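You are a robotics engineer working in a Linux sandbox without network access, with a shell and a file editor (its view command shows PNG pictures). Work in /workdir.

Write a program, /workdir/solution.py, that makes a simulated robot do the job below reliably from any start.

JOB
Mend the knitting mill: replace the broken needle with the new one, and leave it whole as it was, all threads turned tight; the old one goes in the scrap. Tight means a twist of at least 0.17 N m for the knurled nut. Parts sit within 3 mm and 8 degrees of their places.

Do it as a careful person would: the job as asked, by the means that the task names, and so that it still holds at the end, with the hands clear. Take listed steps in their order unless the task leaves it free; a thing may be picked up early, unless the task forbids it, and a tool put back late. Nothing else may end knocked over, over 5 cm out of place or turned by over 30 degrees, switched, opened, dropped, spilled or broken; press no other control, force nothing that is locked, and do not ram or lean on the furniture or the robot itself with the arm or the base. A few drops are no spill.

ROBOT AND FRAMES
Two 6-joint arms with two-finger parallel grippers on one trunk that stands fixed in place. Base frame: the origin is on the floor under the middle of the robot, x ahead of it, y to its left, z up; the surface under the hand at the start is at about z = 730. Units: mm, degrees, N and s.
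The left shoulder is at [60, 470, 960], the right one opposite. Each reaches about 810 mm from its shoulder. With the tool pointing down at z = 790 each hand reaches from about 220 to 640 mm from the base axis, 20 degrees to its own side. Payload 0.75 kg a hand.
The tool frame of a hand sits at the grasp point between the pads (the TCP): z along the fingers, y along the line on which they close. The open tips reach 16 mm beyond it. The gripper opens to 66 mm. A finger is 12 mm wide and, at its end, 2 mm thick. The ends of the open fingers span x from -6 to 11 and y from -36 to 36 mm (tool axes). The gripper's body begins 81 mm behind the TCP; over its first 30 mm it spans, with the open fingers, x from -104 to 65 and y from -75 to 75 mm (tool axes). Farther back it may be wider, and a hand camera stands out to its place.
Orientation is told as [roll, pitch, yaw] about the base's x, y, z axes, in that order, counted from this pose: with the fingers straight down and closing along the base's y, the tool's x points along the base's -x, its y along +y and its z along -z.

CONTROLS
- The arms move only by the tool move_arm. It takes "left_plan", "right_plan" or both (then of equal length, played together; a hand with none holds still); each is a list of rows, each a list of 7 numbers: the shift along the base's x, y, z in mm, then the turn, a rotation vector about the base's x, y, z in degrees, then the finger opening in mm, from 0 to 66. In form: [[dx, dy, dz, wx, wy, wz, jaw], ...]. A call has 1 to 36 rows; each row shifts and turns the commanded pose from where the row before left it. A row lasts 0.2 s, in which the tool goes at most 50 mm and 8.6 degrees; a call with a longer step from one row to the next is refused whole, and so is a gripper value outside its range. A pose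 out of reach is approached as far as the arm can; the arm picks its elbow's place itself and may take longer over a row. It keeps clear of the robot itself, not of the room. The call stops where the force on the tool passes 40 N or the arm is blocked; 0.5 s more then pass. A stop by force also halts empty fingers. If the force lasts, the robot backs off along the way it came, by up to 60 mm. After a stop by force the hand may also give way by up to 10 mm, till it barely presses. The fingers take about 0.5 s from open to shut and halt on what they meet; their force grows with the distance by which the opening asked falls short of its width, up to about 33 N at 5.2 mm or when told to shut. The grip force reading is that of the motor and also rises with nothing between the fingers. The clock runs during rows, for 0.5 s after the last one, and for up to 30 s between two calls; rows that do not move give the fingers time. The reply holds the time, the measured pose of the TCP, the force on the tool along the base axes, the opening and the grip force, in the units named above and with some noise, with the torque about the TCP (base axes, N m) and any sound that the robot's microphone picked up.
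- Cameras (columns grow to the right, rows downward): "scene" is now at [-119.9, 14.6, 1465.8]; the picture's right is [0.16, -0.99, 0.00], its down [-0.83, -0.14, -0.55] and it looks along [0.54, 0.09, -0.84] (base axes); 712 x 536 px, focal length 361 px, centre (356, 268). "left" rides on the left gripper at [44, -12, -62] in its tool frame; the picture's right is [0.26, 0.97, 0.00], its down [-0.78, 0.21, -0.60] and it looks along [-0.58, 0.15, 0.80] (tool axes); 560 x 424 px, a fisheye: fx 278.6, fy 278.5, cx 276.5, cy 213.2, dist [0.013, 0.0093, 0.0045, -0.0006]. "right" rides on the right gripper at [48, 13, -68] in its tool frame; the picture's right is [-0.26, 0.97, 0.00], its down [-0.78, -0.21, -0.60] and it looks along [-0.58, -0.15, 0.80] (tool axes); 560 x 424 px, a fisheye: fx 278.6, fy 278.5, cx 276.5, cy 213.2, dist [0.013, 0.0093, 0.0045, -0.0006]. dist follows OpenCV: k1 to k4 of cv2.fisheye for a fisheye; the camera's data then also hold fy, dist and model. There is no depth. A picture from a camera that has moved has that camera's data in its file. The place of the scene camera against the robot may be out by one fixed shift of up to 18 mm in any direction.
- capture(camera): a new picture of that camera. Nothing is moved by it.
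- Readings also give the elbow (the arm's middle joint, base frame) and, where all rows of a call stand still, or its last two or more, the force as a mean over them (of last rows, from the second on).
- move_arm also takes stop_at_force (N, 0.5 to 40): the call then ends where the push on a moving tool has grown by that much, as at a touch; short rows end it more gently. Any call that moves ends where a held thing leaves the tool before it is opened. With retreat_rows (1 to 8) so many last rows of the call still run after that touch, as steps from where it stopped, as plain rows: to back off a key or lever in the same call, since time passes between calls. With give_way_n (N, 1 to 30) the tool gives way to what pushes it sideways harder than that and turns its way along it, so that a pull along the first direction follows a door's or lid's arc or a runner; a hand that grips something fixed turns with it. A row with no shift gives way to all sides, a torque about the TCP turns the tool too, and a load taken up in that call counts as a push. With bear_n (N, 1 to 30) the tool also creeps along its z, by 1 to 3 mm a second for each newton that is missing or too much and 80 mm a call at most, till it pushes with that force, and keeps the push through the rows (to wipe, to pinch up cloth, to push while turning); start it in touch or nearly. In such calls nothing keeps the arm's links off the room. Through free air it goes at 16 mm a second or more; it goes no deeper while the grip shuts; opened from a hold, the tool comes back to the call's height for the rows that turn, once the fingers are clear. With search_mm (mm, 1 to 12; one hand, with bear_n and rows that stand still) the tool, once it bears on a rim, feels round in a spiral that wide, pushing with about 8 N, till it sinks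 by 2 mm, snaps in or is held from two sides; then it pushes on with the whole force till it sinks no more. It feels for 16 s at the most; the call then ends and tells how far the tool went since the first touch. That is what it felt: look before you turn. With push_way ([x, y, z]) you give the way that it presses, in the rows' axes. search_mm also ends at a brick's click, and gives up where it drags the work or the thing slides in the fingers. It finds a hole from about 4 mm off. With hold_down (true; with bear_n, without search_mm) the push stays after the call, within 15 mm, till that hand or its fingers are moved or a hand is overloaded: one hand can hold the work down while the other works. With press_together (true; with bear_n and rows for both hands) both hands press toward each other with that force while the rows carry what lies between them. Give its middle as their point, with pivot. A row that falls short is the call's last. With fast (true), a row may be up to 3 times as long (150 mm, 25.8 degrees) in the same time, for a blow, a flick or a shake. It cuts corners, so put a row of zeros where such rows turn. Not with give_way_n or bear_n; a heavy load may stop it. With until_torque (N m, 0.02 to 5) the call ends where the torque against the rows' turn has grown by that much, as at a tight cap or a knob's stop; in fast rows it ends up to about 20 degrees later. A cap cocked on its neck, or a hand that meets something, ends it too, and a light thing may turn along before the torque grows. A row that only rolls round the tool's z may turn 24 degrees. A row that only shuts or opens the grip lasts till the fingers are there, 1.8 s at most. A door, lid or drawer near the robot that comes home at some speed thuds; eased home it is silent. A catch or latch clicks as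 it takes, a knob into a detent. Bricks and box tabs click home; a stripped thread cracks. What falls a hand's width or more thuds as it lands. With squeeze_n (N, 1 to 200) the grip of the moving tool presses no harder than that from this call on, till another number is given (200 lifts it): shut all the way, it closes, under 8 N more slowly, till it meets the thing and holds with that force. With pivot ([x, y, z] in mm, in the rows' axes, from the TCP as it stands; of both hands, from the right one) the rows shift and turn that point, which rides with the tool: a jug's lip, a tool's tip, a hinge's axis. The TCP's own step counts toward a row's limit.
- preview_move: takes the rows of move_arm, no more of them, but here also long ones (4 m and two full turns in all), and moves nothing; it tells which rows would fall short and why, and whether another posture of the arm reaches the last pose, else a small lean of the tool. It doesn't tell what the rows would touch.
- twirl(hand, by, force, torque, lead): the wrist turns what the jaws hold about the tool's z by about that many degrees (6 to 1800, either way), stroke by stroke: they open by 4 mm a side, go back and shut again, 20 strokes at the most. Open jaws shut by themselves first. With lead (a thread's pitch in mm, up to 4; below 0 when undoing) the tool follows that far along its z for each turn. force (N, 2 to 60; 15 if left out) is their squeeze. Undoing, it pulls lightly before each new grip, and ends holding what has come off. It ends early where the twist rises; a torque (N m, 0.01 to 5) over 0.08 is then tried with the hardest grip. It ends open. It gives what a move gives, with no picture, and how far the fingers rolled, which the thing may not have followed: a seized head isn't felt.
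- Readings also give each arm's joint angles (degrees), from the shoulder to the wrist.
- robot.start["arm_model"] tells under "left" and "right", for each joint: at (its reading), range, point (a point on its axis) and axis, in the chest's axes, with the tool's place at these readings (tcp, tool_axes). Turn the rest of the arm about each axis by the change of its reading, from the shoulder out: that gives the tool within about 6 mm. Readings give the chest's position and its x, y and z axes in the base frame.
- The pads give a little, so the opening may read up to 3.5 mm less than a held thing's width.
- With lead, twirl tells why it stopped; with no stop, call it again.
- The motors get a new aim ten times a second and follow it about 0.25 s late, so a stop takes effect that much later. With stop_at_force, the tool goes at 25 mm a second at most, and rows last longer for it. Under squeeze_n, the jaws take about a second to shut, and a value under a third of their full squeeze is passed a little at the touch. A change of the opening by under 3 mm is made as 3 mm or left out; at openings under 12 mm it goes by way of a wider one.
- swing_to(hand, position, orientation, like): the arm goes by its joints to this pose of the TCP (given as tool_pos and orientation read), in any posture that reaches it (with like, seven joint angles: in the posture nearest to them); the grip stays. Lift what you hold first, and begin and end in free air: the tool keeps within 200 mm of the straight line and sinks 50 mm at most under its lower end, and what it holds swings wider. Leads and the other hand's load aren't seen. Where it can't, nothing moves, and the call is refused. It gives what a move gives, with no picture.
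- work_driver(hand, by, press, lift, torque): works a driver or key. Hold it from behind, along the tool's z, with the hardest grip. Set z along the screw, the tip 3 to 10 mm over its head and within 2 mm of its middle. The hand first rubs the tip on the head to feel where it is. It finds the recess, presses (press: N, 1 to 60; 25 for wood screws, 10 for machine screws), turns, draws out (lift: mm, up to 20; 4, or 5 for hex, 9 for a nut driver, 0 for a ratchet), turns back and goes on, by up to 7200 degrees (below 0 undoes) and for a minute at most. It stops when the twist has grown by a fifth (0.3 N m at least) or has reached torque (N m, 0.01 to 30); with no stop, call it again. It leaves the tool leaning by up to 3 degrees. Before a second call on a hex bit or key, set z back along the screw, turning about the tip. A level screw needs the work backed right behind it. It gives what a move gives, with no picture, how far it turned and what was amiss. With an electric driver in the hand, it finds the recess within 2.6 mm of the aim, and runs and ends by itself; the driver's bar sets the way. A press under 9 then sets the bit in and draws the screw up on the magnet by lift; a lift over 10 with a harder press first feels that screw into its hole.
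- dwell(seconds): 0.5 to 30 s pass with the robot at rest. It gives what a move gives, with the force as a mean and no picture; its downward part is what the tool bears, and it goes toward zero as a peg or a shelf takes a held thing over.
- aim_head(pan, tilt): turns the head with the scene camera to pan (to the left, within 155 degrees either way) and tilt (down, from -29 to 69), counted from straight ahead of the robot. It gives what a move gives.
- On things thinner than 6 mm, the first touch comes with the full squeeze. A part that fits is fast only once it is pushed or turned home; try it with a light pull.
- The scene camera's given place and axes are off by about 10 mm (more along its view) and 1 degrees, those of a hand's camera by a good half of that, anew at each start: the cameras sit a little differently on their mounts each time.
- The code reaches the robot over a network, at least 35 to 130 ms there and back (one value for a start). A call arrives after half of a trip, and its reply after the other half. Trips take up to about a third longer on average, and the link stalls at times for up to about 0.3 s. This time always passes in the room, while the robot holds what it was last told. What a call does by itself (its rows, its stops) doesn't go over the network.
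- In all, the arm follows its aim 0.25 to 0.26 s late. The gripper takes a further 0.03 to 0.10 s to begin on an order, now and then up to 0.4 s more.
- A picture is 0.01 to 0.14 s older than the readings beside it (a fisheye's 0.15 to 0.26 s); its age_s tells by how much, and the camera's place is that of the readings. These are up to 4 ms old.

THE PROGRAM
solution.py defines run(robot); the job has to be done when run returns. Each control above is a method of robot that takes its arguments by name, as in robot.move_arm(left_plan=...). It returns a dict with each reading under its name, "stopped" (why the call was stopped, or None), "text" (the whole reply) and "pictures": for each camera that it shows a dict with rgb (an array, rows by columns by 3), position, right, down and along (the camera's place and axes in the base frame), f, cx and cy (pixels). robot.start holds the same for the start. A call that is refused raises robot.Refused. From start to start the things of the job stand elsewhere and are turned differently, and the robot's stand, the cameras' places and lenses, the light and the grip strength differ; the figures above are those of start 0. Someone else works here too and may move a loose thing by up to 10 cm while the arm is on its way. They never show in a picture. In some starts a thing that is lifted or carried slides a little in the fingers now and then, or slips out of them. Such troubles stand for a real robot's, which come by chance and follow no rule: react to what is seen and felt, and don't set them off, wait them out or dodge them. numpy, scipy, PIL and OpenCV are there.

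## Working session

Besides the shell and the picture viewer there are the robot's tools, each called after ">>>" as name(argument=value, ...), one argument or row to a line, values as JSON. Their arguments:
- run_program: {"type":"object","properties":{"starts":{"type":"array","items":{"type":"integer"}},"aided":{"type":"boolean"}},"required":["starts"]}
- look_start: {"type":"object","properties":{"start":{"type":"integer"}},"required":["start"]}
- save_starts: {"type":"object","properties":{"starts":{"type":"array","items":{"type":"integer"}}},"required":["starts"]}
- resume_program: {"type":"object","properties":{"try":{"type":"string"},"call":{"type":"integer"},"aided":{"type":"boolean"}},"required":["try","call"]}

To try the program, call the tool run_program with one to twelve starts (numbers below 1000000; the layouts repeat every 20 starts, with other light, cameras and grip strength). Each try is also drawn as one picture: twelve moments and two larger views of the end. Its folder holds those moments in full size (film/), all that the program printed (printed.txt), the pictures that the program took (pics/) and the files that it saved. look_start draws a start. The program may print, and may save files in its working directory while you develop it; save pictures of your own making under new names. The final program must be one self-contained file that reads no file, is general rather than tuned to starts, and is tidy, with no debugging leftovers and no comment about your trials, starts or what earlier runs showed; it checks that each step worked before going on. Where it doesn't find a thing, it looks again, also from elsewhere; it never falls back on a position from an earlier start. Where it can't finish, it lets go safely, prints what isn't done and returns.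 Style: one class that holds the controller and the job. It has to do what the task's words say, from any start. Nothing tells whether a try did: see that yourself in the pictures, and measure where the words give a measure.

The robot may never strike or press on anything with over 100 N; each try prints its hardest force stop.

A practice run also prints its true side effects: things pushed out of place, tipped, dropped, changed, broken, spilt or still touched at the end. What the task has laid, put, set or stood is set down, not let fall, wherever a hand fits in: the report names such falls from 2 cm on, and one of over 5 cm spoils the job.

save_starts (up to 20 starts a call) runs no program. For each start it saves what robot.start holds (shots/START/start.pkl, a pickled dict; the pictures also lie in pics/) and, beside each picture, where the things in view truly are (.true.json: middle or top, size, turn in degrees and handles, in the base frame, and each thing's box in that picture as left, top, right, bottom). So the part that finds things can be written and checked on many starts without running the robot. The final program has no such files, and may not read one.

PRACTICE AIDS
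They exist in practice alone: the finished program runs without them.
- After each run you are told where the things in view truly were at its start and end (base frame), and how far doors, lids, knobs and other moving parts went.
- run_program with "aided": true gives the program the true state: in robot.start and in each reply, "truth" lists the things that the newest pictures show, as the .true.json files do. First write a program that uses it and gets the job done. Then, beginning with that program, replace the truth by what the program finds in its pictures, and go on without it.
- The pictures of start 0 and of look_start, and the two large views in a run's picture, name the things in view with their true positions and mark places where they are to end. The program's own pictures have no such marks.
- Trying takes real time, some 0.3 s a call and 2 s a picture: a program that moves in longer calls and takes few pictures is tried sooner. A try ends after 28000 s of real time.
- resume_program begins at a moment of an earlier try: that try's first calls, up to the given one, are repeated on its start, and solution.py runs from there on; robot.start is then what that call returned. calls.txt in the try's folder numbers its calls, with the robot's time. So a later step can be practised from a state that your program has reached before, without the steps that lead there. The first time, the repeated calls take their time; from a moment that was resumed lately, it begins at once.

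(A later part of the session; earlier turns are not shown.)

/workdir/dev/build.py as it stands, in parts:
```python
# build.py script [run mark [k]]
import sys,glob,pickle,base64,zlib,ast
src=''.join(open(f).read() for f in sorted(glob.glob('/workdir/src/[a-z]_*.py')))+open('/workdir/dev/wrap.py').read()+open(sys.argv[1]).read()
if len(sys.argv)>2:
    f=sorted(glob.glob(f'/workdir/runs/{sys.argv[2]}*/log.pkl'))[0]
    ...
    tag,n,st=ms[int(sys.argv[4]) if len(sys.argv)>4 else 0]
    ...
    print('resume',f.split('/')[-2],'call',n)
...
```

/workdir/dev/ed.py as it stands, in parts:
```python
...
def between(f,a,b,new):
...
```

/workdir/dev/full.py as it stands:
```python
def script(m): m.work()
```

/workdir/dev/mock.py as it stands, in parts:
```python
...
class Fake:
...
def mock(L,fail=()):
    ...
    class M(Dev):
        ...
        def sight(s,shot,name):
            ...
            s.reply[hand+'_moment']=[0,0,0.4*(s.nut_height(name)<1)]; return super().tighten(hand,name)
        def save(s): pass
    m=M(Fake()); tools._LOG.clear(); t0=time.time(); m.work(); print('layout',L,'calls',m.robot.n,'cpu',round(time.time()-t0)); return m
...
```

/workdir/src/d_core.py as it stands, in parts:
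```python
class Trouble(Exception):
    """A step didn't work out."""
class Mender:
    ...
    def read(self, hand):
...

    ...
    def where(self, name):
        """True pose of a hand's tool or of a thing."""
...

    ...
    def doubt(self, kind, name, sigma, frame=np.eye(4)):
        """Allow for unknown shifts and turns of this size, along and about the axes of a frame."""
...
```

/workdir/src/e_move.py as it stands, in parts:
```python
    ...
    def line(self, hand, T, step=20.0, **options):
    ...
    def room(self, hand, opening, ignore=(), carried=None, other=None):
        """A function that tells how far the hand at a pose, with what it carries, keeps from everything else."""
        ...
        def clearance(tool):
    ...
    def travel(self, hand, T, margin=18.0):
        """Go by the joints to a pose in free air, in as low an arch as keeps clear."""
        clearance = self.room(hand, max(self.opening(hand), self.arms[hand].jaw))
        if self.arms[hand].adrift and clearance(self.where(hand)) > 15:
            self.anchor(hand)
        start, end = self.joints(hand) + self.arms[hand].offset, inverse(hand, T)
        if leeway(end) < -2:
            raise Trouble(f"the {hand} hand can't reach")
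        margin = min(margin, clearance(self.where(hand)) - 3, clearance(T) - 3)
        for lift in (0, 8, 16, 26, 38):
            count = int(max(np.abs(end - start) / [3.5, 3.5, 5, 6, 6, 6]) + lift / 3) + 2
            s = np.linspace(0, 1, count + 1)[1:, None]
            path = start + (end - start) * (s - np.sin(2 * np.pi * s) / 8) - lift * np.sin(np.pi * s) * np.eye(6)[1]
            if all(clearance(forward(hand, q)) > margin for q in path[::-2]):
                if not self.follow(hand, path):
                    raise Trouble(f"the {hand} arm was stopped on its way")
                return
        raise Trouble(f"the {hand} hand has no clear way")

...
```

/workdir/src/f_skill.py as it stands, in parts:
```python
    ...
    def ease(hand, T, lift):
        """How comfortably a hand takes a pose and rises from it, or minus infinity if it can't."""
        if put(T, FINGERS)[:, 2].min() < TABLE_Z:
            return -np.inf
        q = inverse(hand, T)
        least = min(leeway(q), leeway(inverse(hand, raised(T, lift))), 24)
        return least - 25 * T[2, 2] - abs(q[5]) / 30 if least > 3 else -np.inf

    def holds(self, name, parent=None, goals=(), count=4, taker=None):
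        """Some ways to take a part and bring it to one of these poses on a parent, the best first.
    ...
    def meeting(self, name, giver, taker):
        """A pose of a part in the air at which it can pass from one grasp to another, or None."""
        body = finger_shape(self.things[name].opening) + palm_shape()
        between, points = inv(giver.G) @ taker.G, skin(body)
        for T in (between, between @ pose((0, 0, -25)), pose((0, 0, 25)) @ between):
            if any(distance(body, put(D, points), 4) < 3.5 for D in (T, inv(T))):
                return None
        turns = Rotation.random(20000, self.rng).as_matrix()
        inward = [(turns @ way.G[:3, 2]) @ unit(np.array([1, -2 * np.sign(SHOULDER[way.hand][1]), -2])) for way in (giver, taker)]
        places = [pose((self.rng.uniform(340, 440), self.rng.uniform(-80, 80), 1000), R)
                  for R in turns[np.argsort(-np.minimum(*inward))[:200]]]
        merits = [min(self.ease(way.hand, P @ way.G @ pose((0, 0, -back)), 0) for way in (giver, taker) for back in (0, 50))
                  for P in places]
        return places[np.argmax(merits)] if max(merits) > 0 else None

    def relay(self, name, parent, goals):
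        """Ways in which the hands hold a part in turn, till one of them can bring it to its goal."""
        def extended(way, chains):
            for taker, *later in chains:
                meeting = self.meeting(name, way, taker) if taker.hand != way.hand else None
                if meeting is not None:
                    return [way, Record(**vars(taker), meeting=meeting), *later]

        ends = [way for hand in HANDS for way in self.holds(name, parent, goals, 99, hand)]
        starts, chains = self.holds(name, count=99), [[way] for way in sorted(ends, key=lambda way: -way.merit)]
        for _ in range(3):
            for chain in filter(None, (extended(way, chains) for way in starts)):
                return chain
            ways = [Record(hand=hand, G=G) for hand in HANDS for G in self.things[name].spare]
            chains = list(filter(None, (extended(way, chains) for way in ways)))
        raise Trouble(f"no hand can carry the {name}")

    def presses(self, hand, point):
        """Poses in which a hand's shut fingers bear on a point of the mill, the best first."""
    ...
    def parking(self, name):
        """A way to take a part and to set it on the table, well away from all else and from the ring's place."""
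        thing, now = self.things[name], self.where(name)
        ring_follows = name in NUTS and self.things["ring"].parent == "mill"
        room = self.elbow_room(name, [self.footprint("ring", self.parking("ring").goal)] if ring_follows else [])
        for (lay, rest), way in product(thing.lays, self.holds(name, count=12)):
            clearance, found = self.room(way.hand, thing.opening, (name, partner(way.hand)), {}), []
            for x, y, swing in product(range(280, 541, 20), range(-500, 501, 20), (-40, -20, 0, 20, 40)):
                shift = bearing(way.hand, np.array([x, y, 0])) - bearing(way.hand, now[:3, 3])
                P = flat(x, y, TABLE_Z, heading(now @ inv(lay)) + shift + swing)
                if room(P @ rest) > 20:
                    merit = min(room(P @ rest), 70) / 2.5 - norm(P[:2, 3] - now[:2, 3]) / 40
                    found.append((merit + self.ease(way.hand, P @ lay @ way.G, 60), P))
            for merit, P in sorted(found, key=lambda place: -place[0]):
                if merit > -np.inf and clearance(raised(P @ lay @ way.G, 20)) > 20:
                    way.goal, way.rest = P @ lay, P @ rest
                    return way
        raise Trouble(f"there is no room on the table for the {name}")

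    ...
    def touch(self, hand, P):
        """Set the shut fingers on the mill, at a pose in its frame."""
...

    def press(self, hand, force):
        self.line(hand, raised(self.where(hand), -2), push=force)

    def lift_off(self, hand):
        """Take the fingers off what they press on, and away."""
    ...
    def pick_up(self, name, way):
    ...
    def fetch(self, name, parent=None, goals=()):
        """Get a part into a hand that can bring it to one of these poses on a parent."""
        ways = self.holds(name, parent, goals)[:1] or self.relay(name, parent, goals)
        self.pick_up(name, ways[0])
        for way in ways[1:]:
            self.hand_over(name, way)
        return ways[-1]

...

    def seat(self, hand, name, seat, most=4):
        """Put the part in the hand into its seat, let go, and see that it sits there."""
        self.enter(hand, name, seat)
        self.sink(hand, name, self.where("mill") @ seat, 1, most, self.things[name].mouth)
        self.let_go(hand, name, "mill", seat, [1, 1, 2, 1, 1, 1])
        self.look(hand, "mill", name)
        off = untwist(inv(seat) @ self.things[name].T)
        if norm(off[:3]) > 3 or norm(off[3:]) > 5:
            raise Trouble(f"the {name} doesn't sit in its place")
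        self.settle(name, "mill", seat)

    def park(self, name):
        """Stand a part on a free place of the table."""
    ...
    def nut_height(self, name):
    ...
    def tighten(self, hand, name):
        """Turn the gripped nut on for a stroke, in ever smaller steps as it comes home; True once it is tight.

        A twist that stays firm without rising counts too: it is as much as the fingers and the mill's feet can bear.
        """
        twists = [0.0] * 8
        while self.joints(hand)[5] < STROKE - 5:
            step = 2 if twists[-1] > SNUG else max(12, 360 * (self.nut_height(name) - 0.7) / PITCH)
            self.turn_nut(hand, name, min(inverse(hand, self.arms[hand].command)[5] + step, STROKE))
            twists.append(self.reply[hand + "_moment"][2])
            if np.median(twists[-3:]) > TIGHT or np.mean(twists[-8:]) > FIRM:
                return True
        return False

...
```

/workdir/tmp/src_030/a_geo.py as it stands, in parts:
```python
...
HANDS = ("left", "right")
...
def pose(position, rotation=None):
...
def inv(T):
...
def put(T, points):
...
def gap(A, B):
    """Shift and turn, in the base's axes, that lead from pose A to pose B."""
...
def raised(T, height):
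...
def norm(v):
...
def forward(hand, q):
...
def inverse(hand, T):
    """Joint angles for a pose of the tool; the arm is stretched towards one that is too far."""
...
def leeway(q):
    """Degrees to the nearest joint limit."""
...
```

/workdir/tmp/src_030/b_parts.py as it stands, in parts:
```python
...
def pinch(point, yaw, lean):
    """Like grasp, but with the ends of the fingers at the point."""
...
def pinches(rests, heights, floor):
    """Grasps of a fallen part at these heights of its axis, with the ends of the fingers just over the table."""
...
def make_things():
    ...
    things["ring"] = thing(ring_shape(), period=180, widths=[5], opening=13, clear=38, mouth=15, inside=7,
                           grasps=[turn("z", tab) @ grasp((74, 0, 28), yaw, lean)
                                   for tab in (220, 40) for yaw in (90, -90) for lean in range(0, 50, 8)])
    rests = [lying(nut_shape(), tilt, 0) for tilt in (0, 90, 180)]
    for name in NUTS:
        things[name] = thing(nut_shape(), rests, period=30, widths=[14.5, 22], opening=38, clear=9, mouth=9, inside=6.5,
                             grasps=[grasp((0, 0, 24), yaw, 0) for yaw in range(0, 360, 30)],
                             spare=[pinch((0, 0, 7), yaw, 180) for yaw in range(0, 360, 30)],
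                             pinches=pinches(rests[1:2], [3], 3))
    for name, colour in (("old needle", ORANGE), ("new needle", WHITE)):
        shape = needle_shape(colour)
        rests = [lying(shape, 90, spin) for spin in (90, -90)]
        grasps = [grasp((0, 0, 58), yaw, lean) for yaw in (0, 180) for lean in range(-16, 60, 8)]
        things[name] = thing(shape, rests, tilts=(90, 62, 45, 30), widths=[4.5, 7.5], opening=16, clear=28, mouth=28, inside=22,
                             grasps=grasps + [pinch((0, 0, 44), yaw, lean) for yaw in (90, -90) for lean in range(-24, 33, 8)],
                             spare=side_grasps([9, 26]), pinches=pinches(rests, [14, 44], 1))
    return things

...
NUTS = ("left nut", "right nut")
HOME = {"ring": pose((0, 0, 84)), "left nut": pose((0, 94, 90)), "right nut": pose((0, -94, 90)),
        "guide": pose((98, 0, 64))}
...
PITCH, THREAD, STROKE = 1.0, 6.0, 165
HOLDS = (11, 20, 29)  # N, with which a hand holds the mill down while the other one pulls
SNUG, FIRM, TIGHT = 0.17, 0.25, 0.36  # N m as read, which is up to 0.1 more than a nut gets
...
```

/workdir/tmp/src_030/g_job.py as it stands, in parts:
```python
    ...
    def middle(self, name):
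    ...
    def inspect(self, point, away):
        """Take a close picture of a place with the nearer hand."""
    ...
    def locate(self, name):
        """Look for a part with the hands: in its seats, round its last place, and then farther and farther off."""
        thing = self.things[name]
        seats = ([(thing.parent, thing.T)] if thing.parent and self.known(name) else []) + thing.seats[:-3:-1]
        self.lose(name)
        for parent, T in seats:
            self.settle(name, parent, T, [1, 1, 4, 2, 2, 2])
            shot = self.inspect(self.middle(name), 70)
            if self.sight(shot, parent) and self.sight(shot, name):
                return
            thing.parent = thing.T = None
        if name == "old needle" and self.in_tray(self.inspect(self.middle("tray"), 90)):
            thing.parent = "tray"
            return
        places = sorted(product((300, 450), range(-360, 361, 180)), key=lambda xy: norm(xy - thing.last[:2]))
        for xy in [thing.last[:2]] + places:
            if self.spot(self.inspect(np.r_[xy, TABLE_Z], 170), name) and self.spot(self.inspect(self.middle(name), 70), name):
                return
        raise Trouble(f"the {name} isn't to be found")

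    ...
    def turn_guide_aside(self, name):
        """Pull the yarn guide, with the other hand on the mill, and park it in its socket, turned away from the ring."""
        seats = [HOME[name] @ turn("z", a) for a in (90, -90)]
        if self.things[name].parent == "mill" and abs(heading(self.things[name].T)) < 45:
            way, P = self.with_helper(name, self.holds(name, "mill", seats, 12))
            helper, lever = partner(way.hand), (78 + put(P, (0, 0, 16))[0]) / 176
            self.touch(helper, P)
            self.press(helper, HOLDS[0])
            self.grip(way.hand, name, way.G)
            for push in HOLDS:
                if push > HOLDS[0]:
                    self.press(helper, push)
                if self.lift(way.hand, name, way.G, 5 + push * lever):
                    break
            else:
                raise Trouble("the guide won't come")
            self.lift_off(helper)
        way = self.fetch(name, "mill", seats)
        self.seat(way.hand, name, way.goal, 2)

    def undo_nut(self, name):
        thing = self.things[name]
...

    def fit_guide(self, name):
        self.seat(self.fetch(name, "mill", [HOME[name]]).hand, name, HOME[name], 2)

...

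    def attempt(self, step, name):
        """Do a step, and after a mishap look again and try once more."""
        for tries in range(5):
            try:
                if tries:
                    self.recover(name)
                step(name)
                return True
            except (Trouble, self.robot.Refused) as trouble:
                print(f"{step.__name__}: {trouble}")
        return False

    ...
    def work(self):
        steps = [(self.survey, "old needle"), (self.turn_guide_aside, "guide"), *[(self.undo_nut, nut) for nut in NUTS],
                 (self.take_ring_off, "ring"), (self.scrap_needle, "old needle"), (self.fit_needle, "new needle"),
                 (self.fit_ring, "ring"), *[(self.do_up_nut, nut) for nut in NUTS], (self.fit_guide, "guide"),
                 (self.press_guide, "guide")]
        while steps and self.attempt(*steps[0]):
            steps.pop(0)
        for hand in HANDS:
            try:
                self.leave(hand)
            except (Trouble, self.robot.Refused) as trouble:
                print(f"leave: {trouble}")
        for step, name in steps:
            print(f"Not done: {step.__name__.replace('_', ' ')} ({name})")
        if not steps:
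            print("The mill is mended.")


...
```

```bash
cd /workdir; python - <<'E'
import sys; sys.path.insert(0,'dev'); from ed import *
sub('b_parts.py',"HOLDS = (11, 20, 29)","HOLDS = (8, 11, 14)",
"""                             pinches=pinches(rests[1:2], [3], 3))
""","""                             pinches=pinches(rests[1:2], [3], 3) + [pinch((0, 0, 15), yaw, lean) @ pose((0, 0, 6))
                                                                    for yaw in range(0, 360, 30) for lean in (-30, 30)])
""")
sub('e_move.py',"""        for lift in (0, 8, 16, 26, 38):
""","""        for least, lift in product((margin, min(margin / 2, margin - 3)), (0, 8, 16, 26, 38)):
""","clearance(forward(hand, q)) > margin for","clearance(forward(hand, q)) > least for")
sub('f_skill.py','''        """How comfortably a hand takes a pose and rises from it, or minus infinity if it can't."""''',
'''        """How comfortably a hand takes a pose, backs away and rises from it, or minus infinity if it can't."""''',
"""        least = min(leeway(q), leeway(inverse(hand, raised(T, lift))), 24)
""","""        least = min(leeway(q), leeway(inverse(hand, raised(T, lift))), leeway(inverse(hand, T @ pose((0, 0, -50)))) + 3, 24)
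""",
"""        merits = [min(self.ease(way.hand, P @ way.G @ pose((0, 0, -back)), 0) for way in (giver, taker) for back in (0, 50))
                  for P in places]
""","""        merits = [min(self.ease(way.hand, P @ way.G, 0) for way in (giver, taker)) for P in places]
""",
"""        raise Trouble(f"no hand can carry the {name}")

""","""        return []

""",
"merit = min(room(P @ rest), 70) / 2.5 - norm(P[:2, 3] - now[:2, 3]) / 40","merit = min(room(P @ rest), 70) / 2.5 - norm(P[:2, 3] - now[:2, 3]) / 40 + min(x - 340, 0) / 6",
"""    def press(self, hand, force):
        self.line(hand, raised(self.where(hand), -2), push=force)
""","""    def press(self, hand, P, force):
        \"\"\"Bear on the mill at a pose in its frame; False if the robot's own force limit ended that.\"\"\"
        done = self.line(hand, raised(self.where("mill") @ P, -2), push=force, rest=4)
        if norm(gap(self.where("mill") @ P, self.where(hand))[:3]) > 8:
            raise Trouble(f"the {hand} hand slid off the mill")
        return done

    def hold_down(self, hand, P, force):
        while not self.press(hand, P, force) and force > 2:
            force -= 2
""",
"""        ways = self.holds(name, parent, goals)[:1] or self.relay(name, parent, goals)
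        self.pick_up(name, ways[0])
""","""        stands = self.things[name].parent is None and self.where(name)[2, 2] > 0.9
        ways = self.holds(name, parent, goals)[:1] or not stands and self.relay(name, parent, goals)
        if not ways:
            self.park(name)
            ways = self.holds(name, parent, goals)[:1] or self.relay(name, parent, goals)
        if not ways:
            raise Trouble(f"no hand can carry the {name}")
        self.pick_up(name, ways[0])
""",
"def seat(self, hand, name, seat, most=4):","def seat(self, hand, name, seat, most=4, tolerance=3):",
"if norm(off[:3]) > 3 or norm(off[3:]) > 5:","if norm(off[:3]) > tolerance or norm(off[3:]) > 5:",
"(self.nut_height(name) - 0.7)","(self.nut_height(name) - 1)")
sub('g_job.py',"""            self.press(helper, HOLDS[0])
""","""            self.hold_down(helper, P, HOLDS[0])
""","""                    self.press(helper, push)
""","""                    self.hold_down(helper, P, push)
""","""        self.seat(way.hand, name, way.goal, 2)

    def undo""","""        self.seat(way.hand, name, way.goal, 2, 5)

    def undo""",
"product((300, 450), range(-360, 361, 180))","product((220, 340, 460), range(-360, 361, 180))",
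"for tries in range(5):","for tries in range(8):",
""" *[(self.do_up_nut, nut) for nut in NUTS], (self.fit_guide, "guide"),
                 (self.press_guide, "guide")]""",""" *[(self.do_up_nut, nut) for nut in NUTS], (self.fit_guide, "guide")]""")
between('g_job.py',"    def fit_guide(","    def attempt(",'''    def snap_home(self, name):
        """Press on the guide till it snaps, right over its axis, since it binds otherwise."""
        top = put(HOME[name], (0, 0, 62))
        ways = [(self.ease(hand, T, 40), hand, T) for hand in HANDS for T in self.presses(hand, top)[:1]]
        if not ways:
            raise Trouble(f"no hand can press the {name}")
        _, hand, T = max(ways, key=lambda way: way[0])
        P = inv(self.where("mill")) @ T
        self.touch(hand, P)
        for push in range(4, 21, 2):
            if not self.press(hand, P, push) or "snap" in self.sound:
                break
        self.lift_off(hand)
        if "snap" not in self.sound:
            raise Trouble(f"the {name} won't snap home")

    def fit_guide(self, name):
        thing = self.things[name]
        if thing.parent != "mill" or norm(gap(HOME[name], thing.T)) > 8:
            self.seat(self.fetch(name, "mill", [HOME[name]]).hand, name, HOME[name], 2, 5)
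        if "snap" not in self.sound:
            self.snap_home(name)
        self.doubt("thing", name, [0.5, 0.5, 2, 0.5, 0.5, 0.5])
        shot = self.inspect(self.middle(name), 70)
        if not (self.sight(shot, "mill") and self.sight(shot, name)) or norm(gap(HOME[name], thing.T)[:3]) > 3:
            raise Trouble(f"the {name} isn't home")

''')
s=open('dev/mock.py').read()
s=s.replace("        def save(s): pass","        def press(s,hand,P,force):\n            r=super().press(hand,P,force); s.sound='snap' if force==6 and s.things['old needle'].parent=='tray' else 'pop'; return r\n        def save(s): pass")
open('dev/mock.py','w').write(s)
E
(time python dev/mock.py 0 19 13 6 9) > tmp/m1.txt 2>&1 & (time python dev/mock.py 10 11 14 15 16 17 18) > tmp/m2.txt 2>&1; wait; cat tmp/m1.txt tmp/m2.txt
```

```text
turn_guide_aside: the right hand slid off the mill
turn_guide_aside: the right hand slid off the mill
turn_guide_aside: the right hand slid off the mill
turn_guide_aside: the right hand slid off the mill
turn_guide_aside: the right hand slid off the mill
turn_guide_aside: the right hand slid off the mill
turn_guide_aside: the right hand slid off the mill
turn_guide_aside: the right hand slid off the mill
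Not done: turn guide aside (guide)
Not done: undo nut (left nut)
Not done: undo nut (right nut)
Not done: take ring off (ring)
Not done: scrap needle (old needle)
Not done: fit needle (new needle)
Not done: fit ring (ring)
Not done: do up nut (left nut)
Not done: do up nut (right nut)
Not done: fit guide (guide)
layout 0 calls 111 cpu 23
 24    3 TROUBLE Trouble('the right hand slid off the mill') ['turn_guide_aside', 'hold_down', 'press', 'press']
 36    6 TROUBLE Trouble('the right hand slid off the mill') ['turn_guide_aside', 'hold_down', 'press', 'press']
 48    9 TROUBLE Trouble('the right hand slid off the mill') ['turn_guide_aside', 'hold_down', 'press', 'press']
 60   12 TROUBLE Trouble('the right hand slid off the mill') ['turn_guide_aside', 'hold_down', 'press', 'press']
 72   15 TROUBLE Trouble('the right hand slid off the mill') ['turn_guide_aside', 'hold_down', 'press', 'press']
 84   18 TROUBLE Trouble('the right hand slid off the mill') ['turn_guide_aside', 'hold_down', 'press', 'press']
 96   20 TROUBLE Trouble('the right hand slid off the mill') ['turn_guide_aside', 'hold_down', 'press', 'press']
108   23 TROUBLE Trouble('the right hand slid off the mill') ['turn_guide_aside', 'hold_down', 'press', 'press']
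turn_guide_aside: the right hand slid off the mill
turn_guide_aside: the right hand slid off the mill
turn_guide_aside: the right hand slid off the mill
turn_guide_aside: the right hand slid off the mill
turn_guide_aside: the right hand slid off the mill
turn_guide_aside: the right hand slid off the mill
turn_guide_aside: the right hand slid off the mill
turn_guide_aside: the right hand slid off the mill
Not done: turn guide aside (guide)
Not done: undo nut (left nut)
Not done: undo nut (right nut)
Not done: take ring off (ring)
Not done: scrap needle (old needle)
Not done: fit needle (new needle)
Not done: fit ring (ring)
Not done: do up nut (left nut)
Not done: do up nut (right nut)
Not done: fit guide (guide)
layout 19 calls 111 cpu 11
 24   25 TROUBLE Trouble('the right hand slid off the mill') ['turn_guide_aside', 'hold_down', 'press', 'press']
 36   26 TROUBLE Trouble('the right hand slid off the mill') ['turn_guide_aside', 'hold_down', 'press', 'press']
 48   28 TROUBLE Trouble('the right hand slid off the mill') ['turn_guide_aside', 'hold_down', 'press', 'press']
 60   29 TROUBLE Trouble('the right hand slid off the mill') ['turn_guide_aside', 'hold_down', 'press', 'press']
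 72   30 TROUBLE Trouble('the right hand slid off the mill') ['turn_guide_aside', 'hold_down', 'press', 'press']
 84   32 TROUBLE Trouble('the right hand slid off the mill') ['turn_guide_aside', 'hold_down', 'press', 'press']
 96   33 TROUBLE Trouble('the right hand slid off the mill') ['turn_guide_aside', 'hold_down', 'press', 'press']
108   35 TROUBLE Trouble('the right hand slid off the mill') ['turn_guide_aside', 'hold_down', 'press', 'press']
turn_guide_aside: the right hand slid off the mill
turn_guide_aside: the right hand slid off the mill
turn_guide_aside: the right hand slid off the mill
turn_guide_aside: the right hand slid off the mill
turn_guide_aside: the right hand slid off the mill
turn_guide_aside: the right hand slid off the mill
turn_guide_aside: the right hand slid off the mill
turn_guide_aside: the right hand slid off the mill
Not done: turn guide aside (guide)
Not done: undo nut (left nut)
Not done: undo nut (right nut)
Not done: take ring off (ring)
Not done: scrap needle (old needle)
Not done: fit needle (new needle)
Not done: fit ring (ring)
Not done: do up nut (left nut)
Not done: do up nut (right nut)
Not done: fit guide (guide)
layout 13 calls 111 cpu 13
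 24   37 TROUBLE Trouble('the right hand slid off the mill') ['turn_guide_aside', 'hold_down', 'press', 'press']
 36   38 TROUBLE Trouble('the right hand slid off the mill') ['turn_guide_aside', 'hold_down', 'press', 'press']
 48   40 TROUBLE Trouble('the right hand slid off the mill') ['turn_guide_aside', 'hold_down', 'press', 'press']
 60   42 TROUBLE Trouble('the right hand slid off the mill') ['turn_guide_aside', 'hold_down', 'press', 'press']
 72   43 TROUBLE Trouble('the right hand slid off the mill') ['turn_guide_aside', 'hold_down', 'press', 'press']
 84   45 TROUBLE Trouble('the right hand slid off the mill') ['turn_guide_aside', 'hold_down', 'press', 'press']
 96   47 TROUBLE Trouble('the right hand slid off the mill') ['turn_guide_aside', 'hold_down', 'press', 'press']
108   48 TROUBLE Trouble('the right hand slid off the mill') ['turn_guide_aside', 'hold_down', 'press', 'press']
turn_guide_aside: the left hand slid off the mill
turn_guide_aside: the left hand slid off the mill
turn_guide_aside: the left hand slid off the mill
turn_guide_aside: the left hand slid off the mill
turn_guide_aside: the left hand slid off the mill
turn_guide_aside: the left hand slid off the mill
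turn_guide_aside: the left hand slid off the mill
turn_guide_aside: the left hand slid off the mill
Not done: turn guide aside (guide)
Not done: undo nut (left nut)
Not done: undo nut (right nut)
Not done: take ring off (ring)
Not done: scrap needle (old needle)
Not done: fit needle (new needle)
Not done: fit ring (ring)
Not done: do up nut (left nut)
Not done: do up nut (right nut)
Not done: fit guide (guide)
layout 6 calls 111 cpu 21
 24   51 TROUBLE Trouble('the left hand slid off the mill') ['turn_guide_aside', 'hold_down', 'press', 'press']
 36   54 TROUBLE Trouble('the left hand slid off the mill') ['turn_guide_aside', 'hold_down', 'press', 'press']
 48   56 TROUBLE Trouble('the left hand slid off the mill') ['turn_guide_aside', 'hold_down', 'press', 'press']
 60   59 TROUBLE Trouble('the left hand slid off the mill') ['turn_guide_aside', 'hold_down', 'press', 'press']
 72   62 TROUBLE Trouble('the left hand slid off the mill') ['turn_guide_aside', 'hold_down', 'press', 'press']
 84   64 TROUBLE Trouble('the left hand slid off the mill') ['turn_guide_aside', 'hold_down', 'press', 'press']
 96   67 TROUBLE Trouble('the left hand slid off the mill') ['turn_guide_aside', 'hold_down', 'press', 'press']
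108   69 TROUBLE Trouble('the left hand slid off the mill') ['turn_guide_aside', 'hold_down', 'press', 'press']
turn_guide_aside: the right hand slid off the mill
turn_guide_aside: the right hand slid off the mill
turn_guide_aside: the right hand slid off the mill
turn_guide_aside: the right hand slid off the mill
turn_guide_aside: the right hand slid off the mill
turn_guide_aside: the right hand slid off the mill
turn_guide_aside: the right hand slid off the mill
turn_guide_aside: the right hand slid off the mill
Not done: turn guide aside (guide)
Not done: undo nut (left nut)
Not done: undo nut (right nut)
Not done: take ring off (ring)
Not done: scrap needle (old needle)
Not done: fit needle (new needle)
Not done: fit ring (ring)
Not done: do up nut (left nut)
Not done: do up nut (right nut)
Not done: fit guide (guide)
layout 9 calls 111 cpu 21
 24   72 TROUBLE Trouble('the right hand slid off the mill') ['turn_guide_aside', 'hold_down', 'press', 'press']
 36   75 TROUBLE Trouble('the right hand slid off the mill') ['turn_guide_aside', 'hold_down', 'press', 'press']
 48   78 TROUBLE Trouble('the right hand slid off the mill') ['turn_guide_aside', 'hold_down', 'press', 'press']
 60   80 TROUBLE Trouble('the right hand slid off the mill') ['turn_guide_aside', 'hold_down', 'press', 'press']
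 72   83 TROUBLE Trouble('the right hand slid off the mill') ['turn_guide_aside', 'hold_down', 'press', 'press']
 84   85 TROUBLE Trouble('the right hand slid off the mill') ['turn_guide_aside', 'hold_down', 'press', 'press']
 96   88 TROUBLE Trouble('the right hand slid off the mill') ['turn_guide_aside', 'hold_down', 'press', 'press']
108   91 TROUBLE Trouble('the right hand slid off the mill') ['turn_guide_aside', 'hold_down', 'press', 'press']

real	1m31.184s
user	1m30.564s
sys	0m0.111s
turn_guide_aside: the right hand slid off the mill
turn_guide_aside: the right hand slid off the mill
turn_guide_aside: the right hand slid off the mill
turn_guide_aside: the right hand slid off the mill
turn_guide_aside: the right hand slid off the mill
turn_guide_aside: the right hand slid off the mill
turn_guide_aside: the right hand slid off the mill
turn_guide_aside: the right hand slid off the mill
Not done: turn guide aside (guide)
Not done: undo nut (left nut)
Not done: undo nut (right nut)
Not done: take ring off (ring)
Not done: scrap needle (old needle)
Not done: fit needle (new needle)
Not done: fit ring (ring)
Not done: do up nut (left nut)
Not done: do up nut (right nut)
Not done: fit guide (guide)
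layout 10 calls 104 cpu 20
 24    3 TROUBLE Trouble('the right hand slid off the mill') ['turn_guide_aside', 'hold_down', 'press', 'press']
 35    5 TROUBLE Trouble('the right hand slid off the mill') ['turn_guide_aside', 'hold_down', 'press', 'press']
 46    8 TROUBLE Trouble('the right hand slid off the mill') ['turn_guide_aside', 'hold_down', 'press', 'press']
 57   10 TROUBLE Trouble('the right hand slid off the mill') ['turn_guide_aside', 'hold_down', 'press', 'press']
 68   12 TROUBLE Trouble('the right hand slid off the mill') ['turn_guide_aside', 'hold_down', 'press', 'press']
 79   15 TROUBLE Trouble('the right hand slid off the mill') ['turn_guide_aside', 'hold_down', 'press', 'press']
 90   17 TROUBLE Trouble('the right hand slid off the mill') ['turn_guide_aside', 'hold_down', 'press', 'press']
101   20 TROUBLE Trouble('the right hand slid off the mill') ['turn_guide_aside', 'hold_down', 'press', 'press']
turn_guide_aside: the left hand slid off the mill
turn_guide_aside: the left hand slid off the mill
turn_guide_aside: the left hand slid off the mill
turn_guide_aside: the left hand slid off the mill
turn_guide_aside: the left hand slid off the mill
turn_guide_aside: the left hand slid off the mill
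turn_guide_aside: the left hand slid off the mill
turn_guide_aside: the left hand slid off the mill
Not done: turn guide aside (guide)
Not done: undo nut (left nut)
Not done: undo nut (right nut)
Not done: take ring off (ring)
Not done: scrap needle (old needle)
Not done: fit needle (new needle)
Not done: fit ring (ring)
Not done: do up nut (left nut)
Not done: do up nut (right nut)
Not done: fit guide (guide)
layout 11 calls 111 cpu 21
 24   23 TROUBLE Trouble('the left hand slid off the mill') ['turn_guide_aside', 'hold_down', 'press', 'press']
 36   25 TROUBLE Trouble('the left hand slid off the mill') ['turn_guide_aside', 'hold_down', 'press', 'press']
 48   28 TROUBLE Trouble('the left hand slid off the mill') ['turn_guide_aside', 'hold_down', 'press', 'press']
 60   30 TROUBLE Trouble('the left hand slid off the mill') ['turn_guide_aside', 'hold_down', 'press', 'press']
 72   33 TROUBLE Trouble('the left hand slid off the mill') ['turn_guide_aside', 'hold_down', 'press', 'press']
 84   35 TROUBLE Trouble('the left hand slid off the mill') ['turn_guide_aside', 'hold_down', 'press', 'press']
 96   38 TROUBLE Trouble('the left hand slid off the mill') ['turn_guide_aside', 'hold_down', 'press', 'press']
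108   40 TROUBLE Trouble('the left hand slid off the mill') ['turn_guide_aside', 'hold_down', 'press', 'press']
turn_guide_aside: the right hand slid off the mill
turn_guide_aside: the right hand slid off the mill
turn_guide_aside: the right hand slid off the mill
turn_guide_aside: the right hand slid off the mill
turn_guide_aside: the right hand slid off the mill
turn_guide_aside: the right hand slid off the mill
turn_guide_aside: the right hand slid off the mill
turn_guide_aside: the right hand slid off the mill
Not done: turn guide aside (guide)
Not done: undo nut (left nut)
Not done: undo nut (right nut)
Not done: take ring off (ring)
Not done: scrap needle (old needle)
Not done: fit needle (new needle)
Not done: fit ring (ring)
Not done: do up nut (left nut)
Not done: do up nut (right nut)
Not done: fit guide (guide)
layout 14 calls 111 cpu 14
 24   42 TROUBLE Trouble('the right hand slid off the mill') ['turn_guide_aside', 'hold_down', 'press', 'press']
 36   44 TROUBLE Trouble('the right hand slid off the mill') ['turn_guide_aside', 'hold_down', 'press', 'press']
 48   46 TROUBLE Trouble('the right hand slid off the mill') ['turn_guide_aside', 'hold_down', 'press', 'press']
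 60   48 TROUBLE Trouble('the right hand slid off the mill') ['turn_guide_aside', 'hold_down', 'press', 'press']
 72   49 TROUBLE Trouble('the right hand slid off the mill') ['turn_guide_aside', 'hold_down', 'press', 'press']
 84   51 TROUBLE Trouble('the right hand slid off the mill') ['turn_guide_aside', 'hold_down', 'press', 'press']
 96   53 TROUBLE Trouble('the right hand slid off the mill') ['turn_guide_aside', 'hold_down', 'press', 'press']
108   55 TROUBLE Trouble('the right hand slid off the mill') ['turn_guide_aside', 'hold_down', 'press', 'press']
turn_guide_aside: the left hand slid off the mill
turn_guide_aside: the left hand slid off the mill
turn_guide_aside: the left hand slid off the mill
turn_guide_aside: the left hand slid off the mill
turn_guide_aside: the left hand slid off the mill
turn_guide_aside: the left hand slid off the mill
turn_guide_aside: the left hand slid off the mill
turn_guide_aside: the left hand slid off the mill
Not done: turn guide aside (guide)
Not done: undo nut (left nut)
Not done: undo nut (right nut)
Not done: take ring off (ring)
Not done: scrap needle (old needle)
Not done: fit needle (new needle)
Not done: fit ring (ring)
Not done: do up nut (left nut)
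Not done: do up nut (right nut)
Not done: fit guide (guide)
layout 15 calls 111 cpu 13
 24   57 TROUBLE Trouble('the left hand slid off the mill') ['turn_guide_aside', 'hold_down', 'press', 'press']
 36   58 TROUBLE Trouble('the left hand slid off the mill') ['turn_guide_aside', 'hold_down', 'press', 'press']
 48   60 TROUBLE Trouble('the left hand slid off the mill') ['turn_guide_aside', 'hold_down', 'press', 'press']
 60   61 TROUBLE Trouble('the left hand slid off the mill') ['turn_guide_aside', 'hold_down', 'press', 'press']
 72   63 TROUBLE Trouble('the left hand slid off the mill') ['turn_guide_aside', 'hold_down', 'press', 'press']
 84   64 TROUBLE Trouble('the left hand slid off the mill') ['turn_guide_aside', 'hold_down', 'press', 'press']
 96   66 TROUBLE Trouble('the left hand slid off the mill') ['turn_guide_aside', 'hold_down', 'press', 'press']
108   68 TROUBLE Trouble('the left hand slid off the mill') ['turn_guide_aside', 'hold_down', 'press', 'press']
turn_guide_aside: the left hand slid off the mill
turn_guide_aside: the left hand slid off the mill
turn_guide_aside: the left hand slid off the mill
turn_guide_aside: the left hand slid off the mill
turn_guide_aside: the left hand slid off the mill
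turn_guide_aside: the left hand slid off the mill
turn_guide_aside: the left hand slid off the mill
turn_guide_aside: the left hand slid off the mill
Not done: turn guide aside (guide)
Not done: undo nut (left nut)
Not done: undo nut (right nut)
Not done: take ring off (ring)
Not done: scrap needle (old needle)
Not done: fit needle (new needle)
Not done: fit ring (ring)
Not done: do up nut (left nut)
Not done: do up nut (right nut)
Not done: fit guide (guide)
layout 16 calls 111 cpu 24
 24   71 TROUBLE Trouble('the left hand slid off the mill') ['turn_guide_aside', 'hold_down', 'press', 'press']
 36   74 TROUBLE Trouble('the left hand slid off the mill') ['turn_guide_aside', 'hold_down', 'press', 'press']
 48   77 TROUBLE Trouble('the left hand slid off the mill') ['turn_guide_aside', 'hold_down', 'press', 'press']
 60   80 TROUBLE Trouble('the left hand slid off the mill') ['turn_guide_aside', 'hold_down', 'press', 'press']
 72   83 TROUBLE Trouble('the left hand slid off the mill') ['turn_guide_aside', 'hold_down', 'press', 'press']
 84   86 TROUBLE Trouble('the left hand slid off the mill') ['turn_guide_aside', 'hold_down', 'press', 'press']
 96   89 TROUBLE Trouble('the left hand slid off the mill') ['turn_guide_aside', 'hold_down', 'press', 'press']
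108   92 TROUBLE Trouble('the left hand slid off the mill') ['turn_guide_aside', 'hold_down', 'press', 'press']
turn_guide_aside: the left hand slid off the mill
turn_guide_aside: the left hand slid off the mill
turn_guide_aside: the left hand slid off the mill
turn_guide_aside: the left hand slid off the mill
turn_guide_aside: the left hand slid off the mill
turn_guide_aside: the left hand slid off the mill
turn_guide_aside: the left hand slid off the mill
turn_guide_aside: the left hand slid off the mill
Not done: turn guide aside (guide)
Not done: undo nut (left nut)
Not done: undo nut (right nut)
Not done: take ring off (ring)
Not done: scrap needle (old needle)
Not done: fit needle (new needle)
Not done: fit ring (ring)
Not done: do up nut (left nut)
Not done: do up nut (right nut)
Not done: fit guide (guide)
layout 17 calls 111 cpu 5
 24   93 TROUBLE Trouble('the left hand slid off the mill') ['turn_guide_aside', 'hold_down', 'press', 'press']
 36   93 TROUBLE Trouble('the left hand slid off the mill') ['turn_guide_aside', 'hold_down', 'press', 'press']
 48   94 TROUBLE Trouble('the left hand slid off the mill') ['turn_guide_aside', 'hold_down', 'press', 'press']
 60   94 TROUBLE Trouble('the left hand slid off the mill') ['turn_guide_aside', 'hold_down', 'press', 'press']
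 72   95 TROUBLE Trouble('the left hand slid off the mill') ['turn_guide_aside', 'hold_down', 'press', 'press']
 84   95 TROUBLE Trouble('the left hand slid off the mill') ['turn_guide_aside', 'hold_down', 'press', 'press']
 96   96 TROUBLE Trouble('the left hand slid off the mill') ['turn_guide_aside', 'hold_down', 'press', 'press']
108   96 TROUBLE Trouble('the left hand slid off the mill') ['turn_guide_aside', 'hold_down', 'press', 'press']
turn_guide_aside: the right hand slid off the mill
turn_guide_aside: the right hand slid off the mill
turn_guide_aside: the right hand slid off the mill
turn_guide_aside: the right hand slid off the mill
turn_guide_aside: the right hand slid off the mill
turn_guide_aside: the right hand slid off the mill
turn_guide_aside: the right hand slid off the mill
turn_guide_aside: the right hand slid off the mill
Not done: turn guide aside (guide)
Not done: undo nut (left nut)
Not done: undo nut (right nut)
Not done: take ring off (ring)
Not done: scrap needle (old needle)
Not done: fit needle (new needle)
Not done: fit ring (ring)
Not done: do up nut (left nut)
Not done: do up nut (right nut)
Not done: fit guide (guide)
layout 18 calls 111 cpu 21
 24   99 TROUBLE Trouble('the right hand slid off the mill') ['turn_guide_aside', 'hold_down', 'press', 'press']
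 36  102 TROUBLE Trouble('the right hand slid off the mill') ['turn_guide_aside', 'hold_down', 'press', 'press']
 48  104 TROUBLE Trouble('the right hand slid off the mill') ['turn_guide_aside', 'hold_down', 'press', 'press']
 60  107 TROUBLE Trouble('the right hand slid off the mill') ['turn_guide_aside', 'hold_down', 'press', 'press']
 72  110 TROUBLE Trouble('the right hand slid off the mill') ['turn_guide_aside', 'hold_down', 'press', 'press']
 84  112 TROUBLE Trouble('the right hand slid off the mill') ['turn_guide_aside', 'hold_down', 'press', 'press']
 96  115 TROUBLE Trouble('the right hand slid off the mill') ['turn_guide_aside', 'hold_down', 'press', 'press']
108  117 TROUBLE Trouble('the right hand slid off the mill') ['turn_guide_aside', 'hold_down', 'press', 'press']

real	1m58.187s
user	1m57.380s
sys	0m0.123s
```

```bash
cd /workdir; sed -i 's/r=super().press(hand,P,force); s.sound/r=True; s.sound/' dev/mock.py; (python dev/mock.py 0 19 13 6 9 4) > tmp/m1.txt 2>&1 & (python dev/mock.py 10 11 14 15 16 17 18) > tmp/m2.txt 2>&1; wait; cat tmp/m1.txt tmp/m2.txt | grep -v "^$" | cut -c1-160 | uniq | head -50
```

```text
The mill is mended.
layout 0 calls 401 cpu 11
The mill is mended.
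layout 19 calls 399 cpu 14
The mill is mended.
layout 13 calls 401 cpu 10
The mill is mended.
layout 6 calls 368 cpu 9
The mill is mended.
layout 9 calls 371 cpu 9
The mill is mended.
layout 4 calls 400 cpu 9
The mill is mended.
layout 10 calls 370 cpu 11
The mill is mended.
layout 11 calls 370 cpu 11
The mill is mended.
layout 14 calls 369 cpu 10
The mill is mended.
layout 15 calls 369 cpu 9
The mill is mended.
layout 16 calls 373 cpu 10
The mill is mended.
layout 17 calls 411 cpu 10
The mill is mended.
layout 18 calls 432 cpu 11
```

```bash
cd /workdir; python dev/build.py dev/full.py
```

```text
(no output)
```

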